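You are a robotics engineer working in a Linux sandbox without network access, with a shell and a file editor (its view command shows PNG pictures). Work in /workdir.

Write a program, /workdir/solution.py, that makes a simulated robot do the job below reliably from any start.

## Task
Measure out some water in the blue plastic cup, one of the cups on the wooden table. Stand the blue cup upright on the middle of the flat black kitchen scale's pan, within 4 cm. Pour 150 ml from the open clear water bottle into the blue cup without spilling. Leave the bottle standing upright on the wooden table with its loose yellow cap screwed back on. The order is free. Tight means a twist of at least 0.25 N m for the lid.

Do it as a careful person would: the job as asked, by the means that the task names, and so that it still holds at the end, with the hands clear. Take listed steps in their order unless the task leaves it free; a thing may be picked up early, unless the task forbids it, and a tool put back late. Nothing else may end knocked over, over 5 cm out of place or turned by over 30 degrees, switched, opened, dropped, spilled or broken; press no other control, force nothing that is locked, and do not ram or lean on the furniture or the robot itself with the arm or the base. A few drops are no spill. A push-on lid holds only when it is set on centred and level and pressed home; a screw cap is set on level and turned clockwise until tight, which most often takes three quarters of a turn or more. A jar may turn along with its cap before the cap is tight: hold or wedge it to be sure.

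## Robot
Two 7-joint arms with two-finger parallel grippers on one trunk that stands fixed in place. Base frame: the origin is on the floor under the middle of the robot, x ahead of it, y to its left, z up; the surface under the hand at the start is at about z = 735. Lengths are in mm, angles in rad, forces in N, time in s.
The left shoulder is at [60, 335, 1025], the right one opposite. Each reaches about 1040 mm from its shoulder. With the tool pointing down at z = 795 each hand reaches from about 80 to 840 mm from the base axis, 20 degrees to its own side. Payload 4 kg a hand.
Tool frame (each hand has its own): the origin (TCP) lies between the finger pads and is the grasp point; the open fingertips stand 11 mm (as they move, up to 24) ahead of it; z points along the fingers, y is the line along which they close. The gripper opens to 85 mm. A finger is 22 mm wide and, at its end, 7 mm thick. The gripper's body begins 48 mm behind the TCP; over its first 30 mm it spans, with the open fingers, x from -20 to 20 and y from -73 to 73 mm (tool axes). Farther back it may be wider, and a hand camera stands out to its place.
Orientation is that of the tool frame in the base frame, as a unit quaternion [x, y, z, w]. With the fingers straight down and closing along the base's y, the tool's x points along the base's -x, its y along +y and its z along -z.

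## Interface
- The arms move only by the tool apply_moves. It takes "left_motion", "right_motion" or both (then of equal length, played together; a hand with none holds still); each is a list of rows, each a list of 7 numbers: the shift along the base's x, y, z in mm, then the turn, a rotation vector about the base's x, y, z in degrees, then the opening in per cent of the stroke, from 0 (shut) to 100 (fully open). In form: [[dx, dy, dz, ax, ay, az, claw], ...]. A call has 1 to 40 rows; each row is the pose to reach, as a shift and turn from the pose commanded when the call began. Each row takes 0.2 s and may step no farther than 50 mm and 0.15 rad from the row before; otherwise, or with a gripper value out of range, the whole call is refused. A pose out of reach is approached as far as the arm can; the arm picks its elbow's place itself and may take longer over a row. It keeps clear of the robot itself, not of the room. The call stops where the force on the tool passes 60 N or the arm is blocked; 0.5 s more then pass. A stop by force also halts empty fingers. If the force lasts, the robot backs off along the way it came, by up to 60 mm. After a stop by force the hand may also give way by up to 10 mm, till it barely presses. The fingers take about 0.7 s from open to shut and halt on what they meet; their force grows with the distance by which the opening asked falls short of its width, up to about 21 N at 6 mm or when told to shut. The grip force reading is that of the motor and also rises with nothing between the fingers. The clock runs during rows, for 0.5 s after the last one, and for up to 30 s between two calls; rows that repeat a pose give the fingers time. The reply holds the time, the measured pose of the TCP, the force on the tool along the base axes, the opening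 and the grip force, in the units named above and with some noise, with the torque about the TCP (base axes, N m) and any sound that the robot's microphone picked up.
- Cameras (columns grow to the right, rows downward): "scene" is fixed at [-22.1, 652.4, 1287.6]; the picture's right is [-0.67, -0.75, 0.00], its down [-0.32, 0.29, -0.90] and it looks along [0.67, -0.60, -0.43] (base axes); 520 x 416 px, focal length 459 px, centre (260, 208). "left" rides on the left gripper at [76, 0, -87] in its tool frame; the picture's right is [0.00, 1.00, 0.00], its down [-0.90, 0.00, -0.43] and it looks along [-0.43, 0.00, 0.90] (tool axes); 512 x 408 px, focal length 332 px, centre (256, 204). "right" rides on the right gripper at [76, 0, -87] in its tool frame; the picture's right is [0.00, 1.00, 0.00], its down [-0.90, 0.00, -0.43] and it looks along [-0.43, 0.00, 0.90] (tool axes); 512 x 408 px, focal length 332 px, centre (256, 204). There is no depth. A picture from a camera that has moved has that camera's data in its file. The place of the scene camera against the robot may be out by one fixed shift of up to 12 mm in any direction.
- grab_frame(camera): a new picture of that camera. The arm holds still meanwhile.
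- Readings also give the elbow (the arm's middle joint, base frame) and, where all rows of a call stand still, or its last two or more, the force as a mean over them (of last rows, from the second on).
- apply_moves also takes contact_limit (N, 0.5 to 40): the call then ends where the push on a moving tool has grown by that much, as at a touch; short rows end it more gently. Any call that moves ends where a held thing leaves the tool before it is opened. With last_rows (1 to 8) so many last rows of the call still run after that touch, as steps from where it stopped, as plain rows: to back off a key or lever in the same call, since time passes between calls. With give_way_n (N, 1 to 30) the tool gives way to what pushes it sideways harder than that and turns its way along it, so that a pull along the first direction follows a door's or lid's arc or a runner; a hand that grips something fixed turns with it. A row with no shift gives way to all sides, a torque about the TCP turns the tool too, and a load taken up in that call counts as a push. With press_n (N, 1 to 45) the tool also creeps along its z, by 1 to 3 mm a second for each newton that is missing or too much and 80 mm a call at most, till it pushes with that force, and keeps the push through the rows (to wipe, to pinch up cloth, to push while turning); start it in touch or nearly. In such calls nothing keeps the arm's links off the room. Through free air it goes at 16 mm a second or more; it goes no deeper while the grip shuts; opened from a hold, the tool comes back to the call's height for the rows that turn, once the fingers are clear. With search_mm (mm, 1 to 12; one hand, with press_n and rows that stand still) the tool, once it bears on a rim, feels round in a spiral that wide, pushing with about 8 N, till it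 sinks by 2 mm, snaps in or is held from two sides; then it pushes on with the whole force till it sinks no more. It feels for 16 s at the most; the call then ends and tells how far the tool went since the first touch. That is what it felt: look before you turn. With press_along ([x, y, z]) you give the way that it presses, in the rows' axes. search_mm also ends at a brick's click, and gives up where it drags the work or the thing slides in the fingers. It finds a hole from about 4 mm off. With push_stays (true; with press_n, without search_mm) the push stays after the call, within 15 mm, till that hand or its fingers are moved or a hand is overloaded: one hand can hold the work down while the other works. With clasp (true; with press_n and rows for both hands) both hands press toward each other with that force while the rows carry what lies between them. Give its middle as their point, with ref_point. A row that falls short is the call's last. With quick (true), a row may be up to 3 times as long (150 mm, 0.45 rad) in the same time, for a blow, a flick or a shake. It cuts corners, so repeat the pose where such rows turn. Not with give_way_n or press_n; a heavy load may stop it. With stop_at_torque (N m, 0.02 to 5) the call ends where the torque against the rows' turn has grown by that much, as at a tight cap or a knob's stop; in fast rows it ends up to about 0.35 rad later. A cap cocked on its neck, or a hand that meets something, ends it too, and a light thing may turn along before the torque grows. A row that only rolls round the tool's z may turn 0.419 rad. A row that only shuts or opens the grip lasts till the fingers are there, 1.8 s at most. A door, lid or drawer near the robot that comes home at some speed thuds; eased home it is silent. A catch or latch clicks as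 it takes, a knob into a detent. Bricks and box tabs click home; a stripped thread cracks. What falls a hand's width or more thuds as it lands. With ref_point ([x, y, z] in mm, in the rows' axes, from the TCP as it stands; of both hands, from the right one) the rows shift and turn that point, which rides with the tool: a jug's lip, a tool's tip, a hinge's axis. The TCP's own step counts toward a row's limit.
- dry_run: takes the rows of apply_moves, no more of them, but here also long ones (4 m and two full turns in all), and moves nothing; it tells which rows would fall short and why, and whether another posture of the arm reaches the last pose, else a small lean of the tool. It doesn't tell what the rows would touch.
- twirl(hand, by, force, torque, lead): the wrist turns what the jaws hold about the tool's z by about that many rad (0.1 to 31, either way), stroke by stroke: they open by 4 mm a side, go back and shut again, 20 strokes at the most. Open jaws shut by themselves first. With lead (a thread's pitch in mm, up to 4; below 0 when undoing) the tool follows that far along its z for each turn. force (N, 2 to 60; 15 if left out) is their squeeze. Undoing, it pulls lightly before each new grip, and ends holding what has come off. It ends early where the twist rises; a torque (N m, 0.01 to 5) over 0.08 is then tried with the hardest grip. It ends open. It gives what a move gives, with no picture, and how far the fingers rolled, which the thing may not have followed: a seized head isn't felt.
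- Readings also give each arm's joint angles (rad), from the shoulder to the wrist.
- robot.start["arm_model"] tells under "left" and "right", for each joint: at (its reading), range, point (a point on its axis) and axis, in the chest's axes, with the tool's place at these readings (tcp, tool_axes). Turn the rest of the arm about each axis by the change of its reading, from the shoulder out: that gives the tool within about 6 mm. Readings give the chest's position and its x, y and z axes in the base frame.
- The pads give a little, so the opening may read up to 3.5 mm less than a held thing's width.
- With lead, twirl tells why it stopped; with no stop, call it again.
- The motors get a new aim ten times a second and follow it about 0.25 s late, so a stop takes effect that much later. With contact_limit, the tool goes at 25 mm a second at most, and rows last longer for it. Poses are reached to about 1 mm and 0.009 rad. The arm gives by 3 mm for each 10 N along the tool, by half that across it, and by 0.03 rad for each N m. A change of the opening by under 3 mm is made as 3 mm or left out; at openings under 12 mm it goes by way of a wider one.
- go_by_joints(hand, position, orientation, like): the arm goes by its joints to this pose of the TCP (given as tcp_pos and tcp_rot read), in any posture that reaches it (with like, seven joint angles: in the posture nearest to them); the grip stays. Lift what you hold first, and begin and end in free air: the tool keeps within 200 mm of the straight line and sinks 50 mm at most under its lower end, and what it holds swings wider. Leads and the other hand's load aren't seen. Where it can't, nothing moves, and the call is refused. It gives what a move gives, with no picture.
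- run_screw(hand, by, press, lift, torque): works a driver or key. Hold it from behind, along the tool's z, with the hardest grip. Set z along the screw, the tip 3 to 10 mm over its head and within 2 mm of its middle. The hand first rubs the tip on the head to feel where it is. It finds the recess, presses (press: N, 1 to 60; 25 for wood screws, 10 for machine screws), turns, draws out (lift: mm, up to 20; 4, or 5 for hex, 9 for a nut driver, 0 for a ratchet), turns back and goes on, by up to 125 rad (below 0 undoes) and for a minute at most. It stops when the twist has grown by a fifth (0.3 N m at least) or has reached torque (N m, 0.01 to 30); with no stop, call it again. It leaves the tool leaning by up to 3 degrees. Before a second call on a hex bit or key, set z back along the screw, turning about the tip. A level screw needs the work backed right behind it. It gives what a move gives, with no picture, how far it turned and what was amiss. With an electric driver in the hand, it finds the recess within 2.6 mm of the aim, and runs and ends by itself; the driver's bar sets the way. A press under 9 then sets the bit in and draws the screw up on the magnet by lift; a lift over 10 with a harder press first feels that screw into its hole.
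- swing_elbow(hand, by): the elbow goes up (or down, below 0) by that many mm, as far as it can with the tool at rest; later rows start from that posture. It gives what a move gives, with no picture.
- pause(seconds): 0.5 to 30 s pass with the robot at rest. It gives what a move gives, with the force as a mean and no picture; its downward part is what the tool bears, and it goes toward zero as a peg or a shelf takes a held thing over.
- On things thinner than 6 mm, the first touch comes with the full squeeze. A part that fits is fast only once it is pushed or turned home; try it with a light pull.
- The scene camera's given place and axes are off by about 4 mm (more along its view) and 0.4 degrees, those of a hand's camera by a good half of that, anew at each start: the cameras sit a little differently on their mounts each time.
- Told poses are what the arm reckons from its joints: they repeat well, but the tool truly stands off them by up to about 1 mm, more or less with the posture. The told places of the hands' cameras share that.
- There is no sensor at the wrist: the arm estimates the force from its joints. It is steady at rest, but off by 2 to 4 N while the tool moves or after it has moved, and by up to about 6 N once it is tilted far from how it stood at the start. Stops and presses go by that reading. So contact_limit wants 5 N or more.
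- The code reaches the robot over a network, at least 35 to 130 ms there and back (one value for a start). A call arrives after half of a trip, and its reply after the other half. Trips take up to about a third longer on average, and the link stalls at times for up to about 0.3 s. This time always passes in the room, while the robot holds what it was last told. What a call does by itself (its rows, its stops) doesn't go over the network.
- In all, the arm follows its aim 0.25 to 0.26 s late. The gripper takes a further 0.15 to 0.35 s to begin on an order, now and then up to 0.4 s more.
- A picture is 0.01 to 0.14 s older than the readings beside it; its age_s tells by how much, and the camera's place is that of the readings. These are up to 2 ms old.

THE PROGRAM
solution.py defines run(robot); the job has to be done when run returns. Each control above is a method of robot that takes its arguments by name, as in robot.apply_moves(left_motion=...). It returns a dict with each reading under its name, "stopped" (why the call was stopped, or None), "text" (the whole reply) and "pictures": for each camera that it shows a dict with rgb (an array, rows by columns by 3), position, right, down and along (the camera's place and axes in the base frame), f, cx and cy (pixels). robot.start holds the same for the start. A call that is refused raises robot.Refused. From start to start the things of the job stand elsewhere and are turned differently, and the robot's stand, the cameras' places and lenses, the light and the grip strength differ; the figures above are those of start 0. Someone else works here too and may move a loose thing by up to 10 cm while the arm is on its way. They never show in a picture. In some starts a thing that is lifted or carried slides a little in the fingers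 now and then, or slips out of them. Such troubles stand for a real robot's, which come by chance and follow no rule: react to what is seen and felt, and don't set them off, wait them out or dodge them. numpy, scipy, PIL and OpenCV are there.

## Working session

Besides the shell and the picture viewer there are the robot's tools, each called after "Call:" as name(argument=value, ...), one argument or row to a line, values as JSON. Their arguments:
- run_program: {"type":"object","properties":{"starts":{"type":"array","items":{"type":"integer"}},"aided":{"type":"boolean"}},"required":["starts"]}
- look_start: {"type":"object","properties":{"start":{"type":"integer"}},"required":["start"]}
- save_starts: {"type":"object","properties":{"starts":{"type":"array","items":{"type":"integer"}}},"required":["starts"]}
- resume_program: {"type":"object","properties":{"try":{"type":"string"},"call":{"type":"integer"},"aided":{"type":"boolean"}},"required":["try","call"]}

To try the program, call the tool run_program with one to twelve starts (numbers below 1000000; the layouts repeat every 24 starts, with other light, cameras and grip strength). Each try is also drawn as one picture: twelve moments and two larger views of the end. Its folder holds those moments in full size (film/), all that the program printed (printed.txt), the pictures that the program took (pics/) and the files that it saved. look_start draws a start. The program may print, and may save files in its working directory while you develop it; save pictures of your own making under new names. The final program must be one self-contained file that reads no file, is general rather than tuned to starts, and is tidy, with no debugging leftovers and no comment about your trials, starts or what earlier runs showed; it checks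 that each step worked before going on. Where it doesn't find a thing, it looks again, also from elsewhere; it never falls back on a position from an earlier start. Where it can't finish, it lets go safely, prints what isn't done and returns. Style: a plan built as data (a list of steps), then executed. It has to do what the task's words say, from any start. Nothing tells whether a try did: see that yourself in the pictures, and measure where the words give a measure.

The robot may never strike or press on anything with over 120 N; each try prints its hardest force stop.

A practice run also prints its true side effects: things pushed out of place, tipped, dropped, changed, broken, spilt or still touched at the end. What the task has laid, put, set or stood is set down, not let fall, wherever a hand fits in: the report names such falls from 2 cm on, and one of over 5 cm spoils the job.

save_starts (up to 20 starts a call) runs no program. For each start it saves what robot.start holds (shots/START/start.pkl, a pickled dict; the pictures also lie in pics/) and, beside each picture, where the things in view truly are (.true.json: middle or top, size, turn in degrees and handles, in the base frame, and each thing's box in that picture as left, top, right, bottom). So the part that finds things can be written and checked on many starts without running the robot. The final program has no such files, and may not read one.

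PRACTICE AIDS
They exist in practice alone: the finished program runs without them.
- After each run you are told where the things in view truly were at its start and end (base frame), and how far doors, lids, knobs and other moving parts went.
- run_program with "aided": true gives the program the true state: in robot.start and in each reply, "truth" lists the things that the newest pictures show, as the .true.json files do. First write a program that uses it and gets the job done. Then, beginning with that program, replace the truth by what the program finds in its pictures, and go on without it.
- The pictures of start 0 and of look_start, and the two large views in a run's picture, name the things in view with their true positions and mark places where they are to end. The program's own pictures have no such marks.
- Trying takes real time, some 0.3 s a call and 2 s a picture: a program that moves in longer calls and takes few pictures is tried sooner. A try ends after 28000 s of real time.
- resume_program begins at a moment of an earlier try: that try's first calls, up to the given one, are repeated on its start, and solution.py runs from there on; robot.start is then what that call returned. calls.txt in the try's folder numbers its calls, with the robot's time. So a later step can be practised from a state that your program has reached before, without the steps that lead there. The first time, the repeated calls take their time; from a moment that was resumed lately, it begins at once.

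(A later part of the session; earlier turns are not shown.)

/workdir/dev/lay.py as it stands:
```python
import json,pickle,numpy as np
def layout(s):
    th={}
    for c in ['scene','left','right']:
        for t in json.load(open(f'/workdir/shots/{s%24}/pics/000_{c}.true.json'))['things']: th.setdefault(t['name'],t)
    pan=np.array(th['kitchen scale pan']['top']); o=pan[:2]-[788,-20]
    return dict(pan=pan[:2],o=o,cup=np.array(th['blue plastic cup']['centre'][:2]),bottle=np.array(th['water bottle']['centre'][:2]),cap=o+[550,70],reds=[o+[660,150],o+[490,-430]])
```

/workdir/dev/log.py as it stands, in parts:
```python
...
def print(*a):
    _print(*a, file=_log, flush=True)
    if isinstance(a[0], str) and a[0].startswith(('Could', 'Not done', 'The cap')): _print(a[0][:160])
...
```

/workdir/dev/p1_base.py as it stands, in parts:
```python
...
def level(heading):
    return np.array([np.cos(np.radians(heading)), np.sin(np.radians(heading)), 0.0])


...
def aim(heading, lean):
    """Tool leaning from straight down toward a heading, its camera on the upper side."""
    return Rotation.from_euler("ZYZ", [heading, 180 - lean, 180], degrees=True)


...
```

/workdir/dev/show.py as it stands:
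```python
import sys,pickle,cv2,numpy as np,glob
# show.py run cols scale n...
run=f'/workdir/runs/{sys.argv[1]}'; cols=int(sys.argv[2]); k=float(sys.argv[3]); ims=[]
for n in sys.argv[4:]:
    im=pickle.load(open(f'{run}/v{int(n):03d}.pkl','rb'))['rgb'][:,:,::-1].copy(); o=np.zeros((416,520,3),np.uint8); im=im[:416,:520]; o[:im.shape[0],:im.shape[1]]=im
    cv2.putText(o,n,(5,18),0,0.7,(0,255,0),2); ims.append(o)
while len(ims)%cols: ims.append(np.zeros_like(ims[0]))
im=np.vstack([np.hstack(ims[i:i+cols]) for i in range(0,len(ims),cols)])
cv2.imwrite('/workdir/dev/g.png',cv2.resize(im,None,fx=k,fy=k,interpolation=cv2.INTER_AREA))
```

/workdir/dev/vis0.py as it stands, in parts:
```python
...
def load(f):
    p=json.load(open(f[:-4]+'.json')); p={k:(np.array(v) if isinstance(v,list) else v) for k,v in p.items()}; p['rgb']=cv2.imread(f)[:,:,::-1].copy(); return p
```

View /workdir/dev/g1.png

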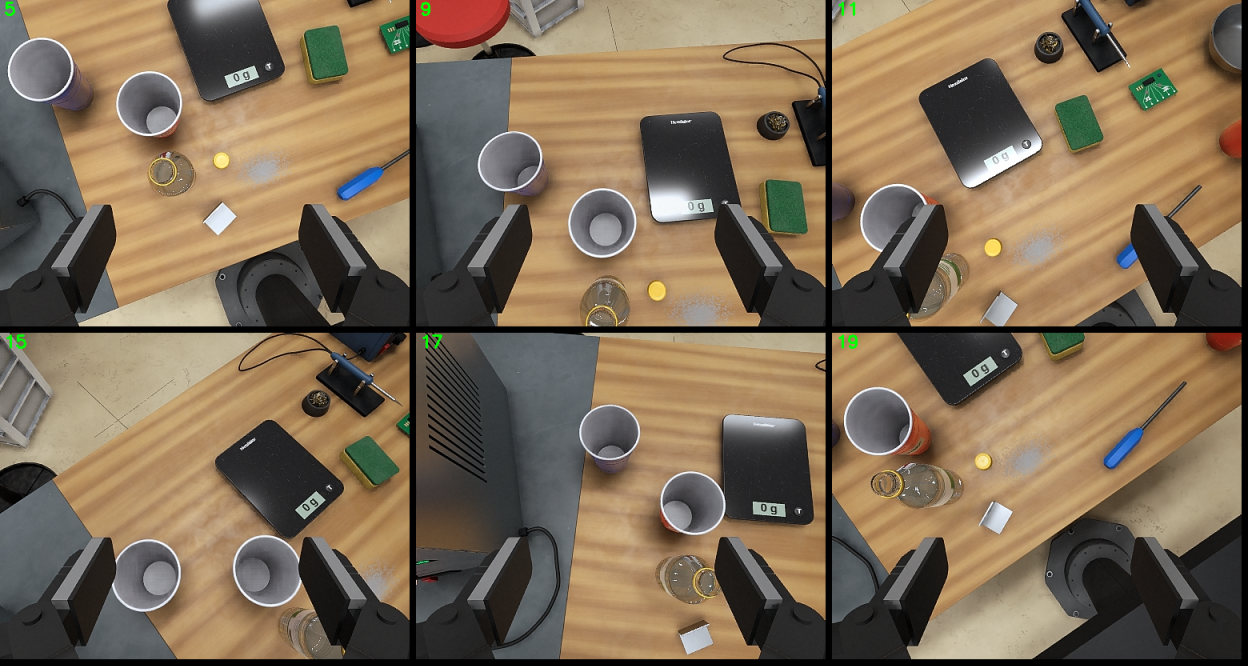

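View /workdir/dev/g.png

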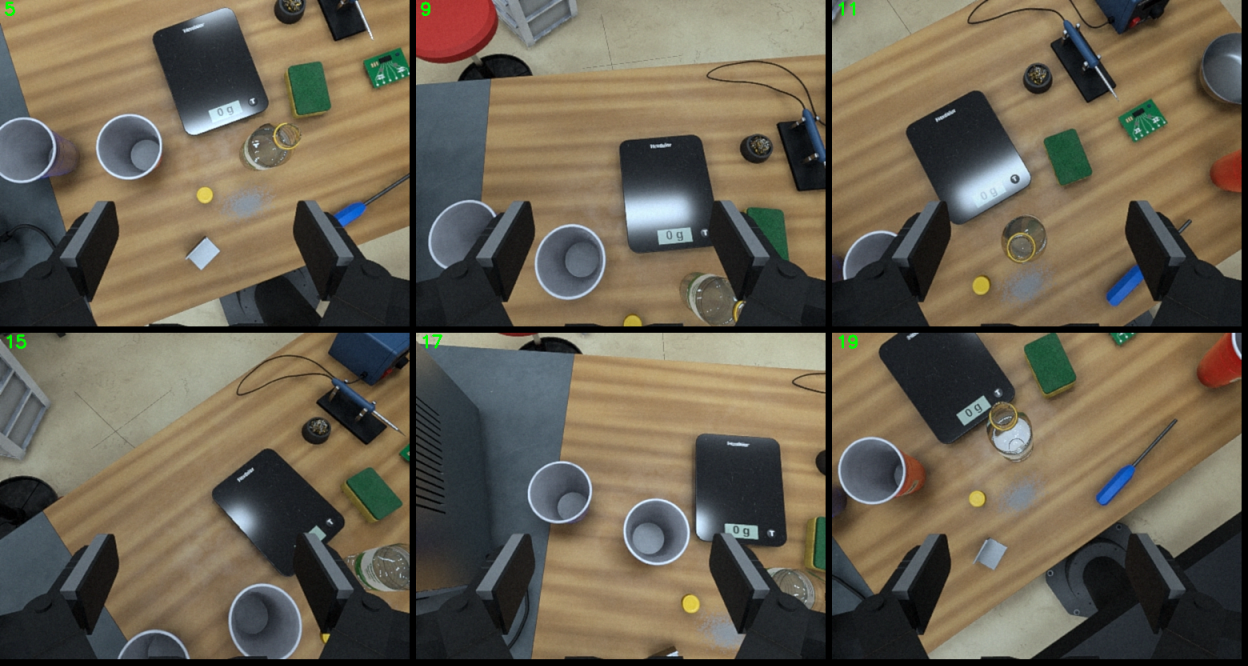

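```bash
cd /workdir/dev; sed -n 14,40p ../runs/011_start7/log.txt | cut -c1-200; grep -h -A3 "twirl" ../runs/01[01]*/log.txt | grep twirl | cut -c60-400; grep -h "neck" ../runs/01[01]*/log.txt; cat ../runs/011_start7/printed.txt | cut -c1-600 | tail -30
```

```text
12 apply R 1  t 32.0 [520.2, -320.4, 1124.4] gap 85.1 F [0.9, -2.0, -0.3] q [-1.3  0.5 -1.5  1.6  0.2  1.1  0.6] e [ 107 -507 1404]  
== pick up the blue cup
13 apply L 17  t 36.1 [950.0, 21.2, 949.1] gap 38.3 F [1.3, 0.8, 0.1] q [ 0.5  1.1  0.4  0.9  0.2  0.  -0.3] e [ 393  143 1202]  
14 apply L 1  t 36.9 [950.0, 21.0, 950.2] gap 38.3 F [0.5, 1.1, -0.1] q [ 0.5  1.1  0.4  0.9  0.2  0.  -0.3] e [ 393  143 1202]  
15 look left 
16 apply L 4  t 38.8 [979.1, 14.6, 897.2] gap 38.3 F [0.3, 2.2, -1.0] q [ 0.5  1.3  0.4  0.7  0.2  0.1 -0.3] e [ 420  146 1141]  
17 look left 
18 apply L 4  t 40.7 [947.9, 19.2, 950.7] gap 38.3 F [0.0, 0.3, -1.5] q [ 0.5  1.1  0.4  0.9  0.2  0.  -0.3] e [ 392  144 1205]  
Could not pick up the blue cup: the thing was lost from sight on the way in
== pick up the blue cup
19 apply L 6  t 42.5 [912.6, 27.2, 1026.2] gap 38.3 F [1.9, 2.0, -3.1] q [ 0.5  0.9  0.3  1.   0.2  0.1 -0.3] e [ 354  157 1271]  
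20 apply L 6  t 44.4 [857.1, 101.3, 1125.8] gap 85.1 F [0.7, 0.4, -0.8] q [ 0.2  0.7 -0.1  0.9  0.1  0.6 -0. ] e [ 332  269 1340]  
21 look left 
22 apply L 9  t 47.1 [949.4, 20.7, 949.3] gap 38.3 F [-0.1, 1.8, 0.2] q [ 0.5  1.1  0.4  0.9  0.2  0.  -0.3] e [ 393  143 1202]  
23 apply L 1  t 48.0 [949.2, 20.5, 948.9] gap 38.3 F [0.5, 1.6, -0.4] q [ 0.5  1.1  0.4  0.9  0.2  0.  -0.3] e [ 392  143 1202]  
24 look left 
25 apply L 4  t 49.9 [978.9, 14.7, 897.4] gap 38.3 F [0.4, 2.0, -0.5] q [ 0.5  1.3  0.4  0.7  0.1  0.1 -0.3] e [ 420  146 1141]  
26 look left 
27 apply L 3  t 51.4 [993.5, 12.7, 859.6] gap 38.3 F [-0.6, 1.7, -0.3] q [ 0.5  1.4  0.4  0.6  0.1  0.1 -0.3] e [ 433  149 1096]  
28 look left 
29 apply L 2  t 53.8 [993.2, 12.4, 859.8] gap 8.9 F [-0.5, 1.2, 0.8] q [ 0.5  1.4  0.4  0.6  0.1  0.1 -0.3] e [ 433  148 1096]  
30 apply L 4  t 55.2 [992.7, 12.4, 893.5] gap 8.9 F [0.6, 2.0, -1.1] q [ 0.5  1.3  0.3  0.6  0.1  0.1 -0.3] e [ 430  154 1120]  
31 look left  [blue  [1010.0, 54.0, 829.0] 2]
== stand the cup on the scale
32 apply L 16  t 59.2 [762.2, -114.5, 893.9] gap 8.9 F [1.7, 3.2, -2.3] q [ 0.9  1.   0.6  1.5  0.  -0.4 -0.3] e [ 279   40 1237]  
33 look left  [blue  [787.0, -78.0, 829.0] 3]
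34 apply L 5 {'contact_limit': 6} t 61.1 [762.2, -115.2, 878.3] gap 8.9 F [0.1, 2.2, 2.7] q [ 0.9  1.1  0.6  1.5  0.  -0.4 -0.3] e [ 283   35 1225]  
': 3.0} t 228.1 [536.0, -65.0, 964.4] gap 47.5 F [-1.2, 1.3, -0.4] q [ 0.8  0.8  0.3  0.9 -0.2  1.5 -0. ] e [ 277  110 1311] the twist at the wrist rose to the torque asked for {'fingers rolled': 4.346, 'strokes': 4}
': 3.0} t 237.3 [470.8, -131.5, 965.0] gap 47.2 F [0.4, -1.1, 0.1] q [ 0.9  0.8  0.2  0.9 -0.2  1.5 -0.1] e [ 249   85 1310] the twist at the wrist rose to the torque asked for {'fingers rolled': 4.346, 'strokes': 4}
': 3.0} t 214.5 [476.1, -128.2, 964.4] gap 47.2 F [0.5, -0.1, 1.0] q [ 0.8  0.8 -0.1  0.9  0.1  1.4 -0.3] e [ 278  115 1313] the twist at the wrist rose to the torque asked for {'head pan, tilt': [-0.318, 0.981], 'fingers rolled': 4.503, 'strokes': 4}
': 3.0} t 215.4 [523.7, -77.8, 960.6] gap 46.3 F [0.7, -0.2, -0.6] q [ 0.7  0.8 -0.1  0.9  0.1  1.4 -0.3] e [ 300  140 1313] the twist at the wrist rose to the torque asked for {'fingers rolled': 4.52, 'strokes': 4}
': 3.0} t 234.0 [485.6, -119.4, 964.0] gap 47.2 F [-1.6, -1.9, -0.1] q [ 0.8  0.8 -0.1  0.9  0.1  1.4 -0.3] e [ 282  118 1313] the twist at the wrist rose to the torque asked for {'fingers rolled': 4.503, 'strokes': 4}
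': 3.0} t 247.2 [475.5, -127.7, 964.0] gap 47.2 F [-1.4, -0.7, 0.5] q [ 0.8  0.8 -0.1  0.9  0.1  1.4 -0.3] e [ 280  116 1312] the twist at the wrist rose to the torque asked for {'fingers rolled': 4.52, 'strokes': 4}
      neck [537.1 -65.6] camera [ 1.7  2.2 -0. ] in hand [ 2.  -0.2  0. ]
      neck [ 471.3 -132.4] camera [ 1.4  1.7 -0. ] in hand [ 0.2  0.9 -0. ]
      neck [ 475.1 -127.5] camera [ 2.7 -1.5  0. ] in hand [ 1.1  0.3 -0. ]
      neck [522.7 -78.8] camera [ 0.2 -1.   0. ] in hand [-0.3  0.  -0. ]
      neck [ 484.5 -119.6] camera [ 0.4 -2.1 -0. ] in hand [-0.6  0.2  0. ]
      neck [ 475.  -127.8] camera [-1.6 -1.5  0. ] in hand [-0.9 -0.1  0. ]
Could not pick up the blue cup: the thing was lost from sight on the way in
The cap is on the bottle and the cup holds 153 g of water.
```

```bash
cd /workdir/dev; python3 show.py 011_start7 3 0.8 15 17 26 28 31 33; ls ../runs/011_start7 | grep -v '^v'; grep -n "twirl" -B4 -A8 ../runs/011_start4/log.txt | cut -c1-220
```

```text
calls.txt
film
film.png
log.txt
pics
printed.txt
solution.py
204-163 apply L 10  t 183.3 [522.8, -79.0, 984.2] gap 31.2 F [0.0, 0.9, -0.4] q [ 0.7  0.8  0.   0.8 -0.   1.5 -0.8] e [ 290  132 1316]  
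205-164 apply L 1  t 184.0 [523.5, -78.5, 981.2] gap 31.2 F [-0.2, 0.6, 0.1] q [ 0.7  0.8  0.   0.8 -0.   1.5 -0.8] e [ 291  133 1316]  
206-165 apply L 7 {'contact_limit': 6} t 186.2 [523.7, -78.9, 963.3] gap 31.2 F [-0.2, 0.6, 0.0] q [ 0.7  0.8  0.   0.9 -0.   1.4 -0.8] e [ 292  131 1314] stopped in row 7 (left hand): the force on the tool changed by as
207-== screw the cap tight
208:166 twirl L 0 {'by': 12, 'force': 15, 'torque': 0.45, 'lead': 3.0} t 215.4 [523.7, -77.8, 960.6] gap 46.3 F [0.7, -0.2, -0.6] q [ 0.7  0.8 -0.1  0.9  0.1  1.4 -0.3] e [ 300  140 1313] the twist at the wrist rose to t
209-== take the hands away
210-167 apply L 4  t 216.7 [523.4, -77.4, 1026.9] gap 60.3 F [0.2, -0.2, -0.1] q [ 0.7  0.8 -0.1  0.7  0.   1.6 -0.3] e [ 297  140 1316]  
211-168 apply R 2  t 218.1 [525.6, -81.5, 816.0] gap 85.3 F [-1.5, 2.8, -5.0] q [-0.7  1.7 -1.3  1.6  0.4  0.7  1.5] e [ 365 -618  983]  
212-169 apply R 17  t 222.0 [536.1, -198.4, 1006.3] gap 85.3 F [-2.8, 2.2, -5.3] q [-0.9  1.4 -1.6  1.5  0.2  1.1  1.4] e [ 301 -666 1106]  
213-170 apply R 14  t 225.4 [519.2, -320.1, 1124.6] gap 85.3 F [-1.1, 1.7, -2.8] q [-1.3  0.5 -1.5  1.6  0.1  1.1  0.6] e [ 105 -507 1404]  
214-== check the result
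215-171 apply L 10  t 227.9 [463.7, -25.5, 1125.6] gap 85.3 F [-0.1, -1.4, -0.9] q [ 0.6  0.1 -0.2  1.7  0.   0.6  0. ] e [  95  315 1444]  
216-172 look left  [water [524.0, -78.0, 841.0] 0] [lid [524.0, -78.0, 945.0] 0]
```

View /workdir/dev/g.png

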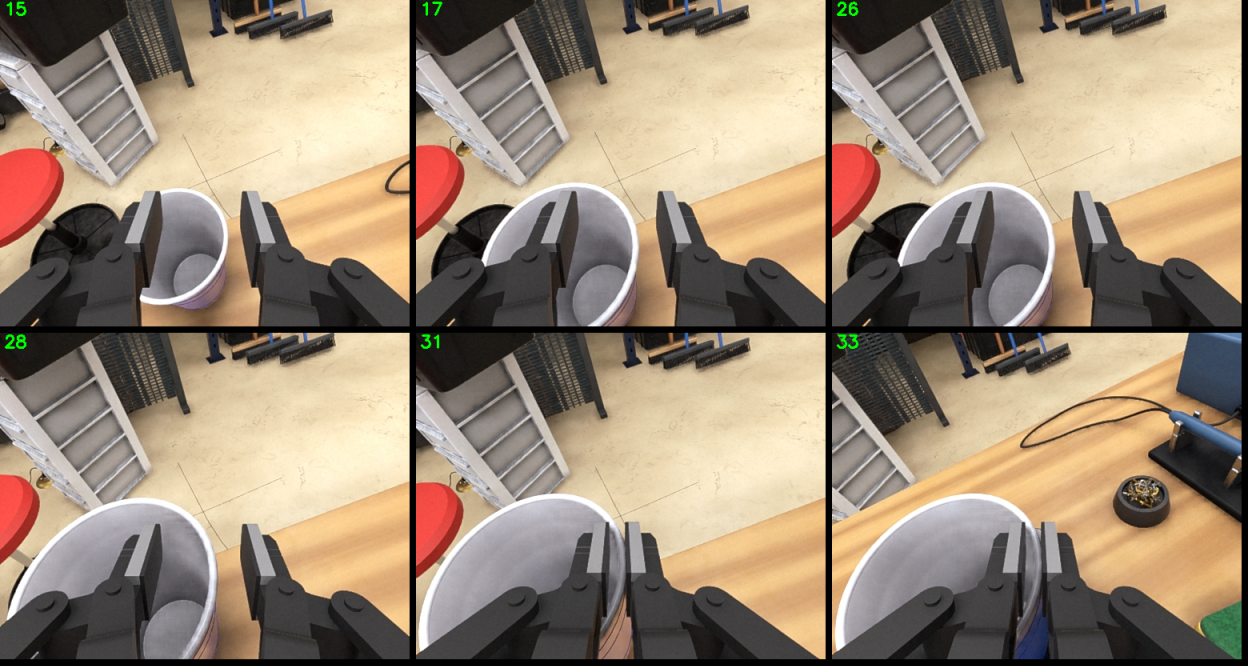

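```bash
cd /workdir/dev; cat > t5.py <<'E'
from tv import *
import re
for run in sys.argv[1:]:
    lines=open(f'/workdir/runs/{run}/log.txt').read().split('\n'); out=[]; n=None
    for l in lines:
        m=re.match(r'(\d+) look',l)
        if m: n=int(m[1])
        m=re.match(r'\s+tilt ([\d.]+) g (\S+)',l)
        if m:
            last=pickle.load(open(f'/workdir/runs/{run}/v{n:03d}.pkl','rb'))['last']
            r=Rotation.from_quat(last['right_tcp_rot'])*aim(5,70).inv()
            t=-r.as_rotvec(degrees=True)@level(5)
            if float(m[1])>72: out.append(f"{m[1]}({t-float(m[1]):+.1f}):{m[2]}")
        if 'of water are' in l: out.append('=>'+l.split()[0])
    print(run,' '.join(out))
E
python3 t5.py 011_start0 011_start4 011_start7 011_start9 011_start19 011_start23 010_start1
```

```text
011_start0 72.5(+0.4):13 75.0(-0.1):13 77.5(-0.1):13 80.0(+0.1):15 81.5(+0.0):31 82.0(-0.2):45 82.6(+0.3):60 83.2(+0.0):72 84.0(-0.1):85 84.7(-0.1):97 85.5(+0.0):112 86.0(-0.1):128 86.2(+0.1):139 86.4(-0.1):150 86.1(-0.2):158 =>145 84.3(+0.2):158 85.0(-0.1):158 85.7(-0.0):158 86.4(-0.4):160 86.6(+0.2):166 =>159
011_start4 72.5(-0.0):13 75.0(+0.3):13 77.5(-0.1):13 80.0(+0.1):13 82.5(+0.2):13 85.0(-0.1):13 87.5(-0.3):29 87.5(+0.2):54 86.6(-0.1):71 86.5(-0.0):77 87.5(-0.2):82 88.8(+0.2):89 89.7(+0.0):105 89.7(+0.1):121 89.7(+0.1):131 90.1(+0.0):138 90.4(+0.2):146 90.2(-0.1):154 =>142 88.4(-0.2):155 89.1(+0.0):155 89.8(+0.1):155 90.5(+0.1):157 90.7(-0.0):162 =>153
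011_start7 72.5(+0.0):13 75.0(-0.2):13 77.5(+0.1):13 80.0(+0.2):13 82.5(-0.1):13 85.0(-0.1):13 87.5(+0.1):32 87.8(-0.4):57 87.6(+0.4):74 88.3(-0.3):88 89.2(+0.3):98 90.2(-0.3):116 90.5(-0.1):128 91.0(+0.5):141 90.9(-0.2):155 =>144 89.1(+0.1):157 89.8(-0.1):157 90.5(+0.1):157 91.2(-0.0):161 =>153
011_start9 72.5(-0.5):13 75.0(-0.0):13 77.5(+0.3):13 80.0(-0.1):13 82.5(-0.1):22 83.5(+0.2):44 83.3(-0.2):64 83.4(-0.1):72 84.4(-0.0):81 85.3(+0.3):96 85.9(-0.3):110 86.3(+0.4):120 87.3(-0.2):136 86.9(+0.2):148 86.6(-0.1):156 =>143 84.8(+0.3):156 85.5(-0.3):156 86.2(+0.2):156 86.9(+0.0):158 87.1(-0.2):163 =>154
011_start19 72.5(-0.4):13 75.0(+0.3):13 77.5(-0.3):13 80.0(+0.2):13 82.5(-0.0):13 85.0(+0.1):17 86.3(-0.1):35 86.1(+0.1):50 86.5(-0.1):61 87.0(+0.2):70 87.8(-0.1):82 88.4(+0.2):92 89.0(-0.4):105 89.6(-0.2):115 90.2(+0.2):128 90.4(+0.1):142 89.8(+0.2):152 =>141 88.0(+0.1):154 88.7(-0.1):154 89.4(-0.1):154 90.1(+0.2):155 90.8(-0.1):160 =>154
011_start23 72.5(+0.1):13 75.0(-0.1):13 77.5(+0.0):13 80.0(+0.2):13 82.5(+0.1):13 85.0(-0.2):16 86.4(+0.0):33 86.3(+0.1):52 86.0(+0.0):64 86.4(+0.1):71 87.3(-0.2):80 88.2(+0.2):89 89.0(-0.1):104 89.1(+0.0):117 89.4(-0.0):127 89.8(-0.2):136 89.9(+0.2):146 89.7(-0.1):155 =>144 87.9(+0.4):157 88.6(-0.1):157 89.3(-0.0):157 90.0(+0.1):158 90.7(+0.0):163 =>156Traceback (most recent call last):
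  File "/workdir/dev/t5.py", line 4, in <module>
    lines=open(f'/workdir/runs/{run}/log.txt').read().split('\n'); out=[]; n=None
          ~~~~^^^^^^^^^^^^^^^^^^^^^^^^^^^^^^^^
FileNotFoundError: [Errno 2] No such file or directory: '/workdir/runs/010_start1/log.txt'
```

```bash
cd /workdir; grep -h -i "fall short" runs/*/printed.txt | cut -c1-700 | head -8; grep -n "dry_run" dev/*.py | cut -c1-220
```

```text
{'stopped': None, 'text': 'left hand would fall short: row 1, 2 (row 1: joint 6 at its end (1 is at the shoulder); short by 29.0 mm and 0.0 rad; no clear posture reaches the last pose from here)', 'left hand would fall short': 'row 1, 2 (row 1: joint 6 at its end (1 is at the shoulder); short by 29.0 mm and 0.0 rad; no clear posture reaches the last pose from here)', 'truth': [{'name': 'blue plastic cup', 'centre': [861.0, 275.0, 795.0], 'size': [99.0, 97.0, 120.0], 'yaw': 162.0, 'tilt': 0, 'foot_top_z': [735.0, 855.0]}, {'name': 'kitchen scale pan', 'top': [838.0, -20.0, 753.0], 'size': [146.0, 140.0], 'yaw': -90.0}, {'name': 'water bottle', 'centre': [523.0, 6.0, 841.0], 'size': [64.0, 64.
dev/e1.py:7:    out=b.call('dry_run',left_motion=[[300,0,0,0,0,0,100],[600,0,0,0,0,0,100]]); print(out)
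```

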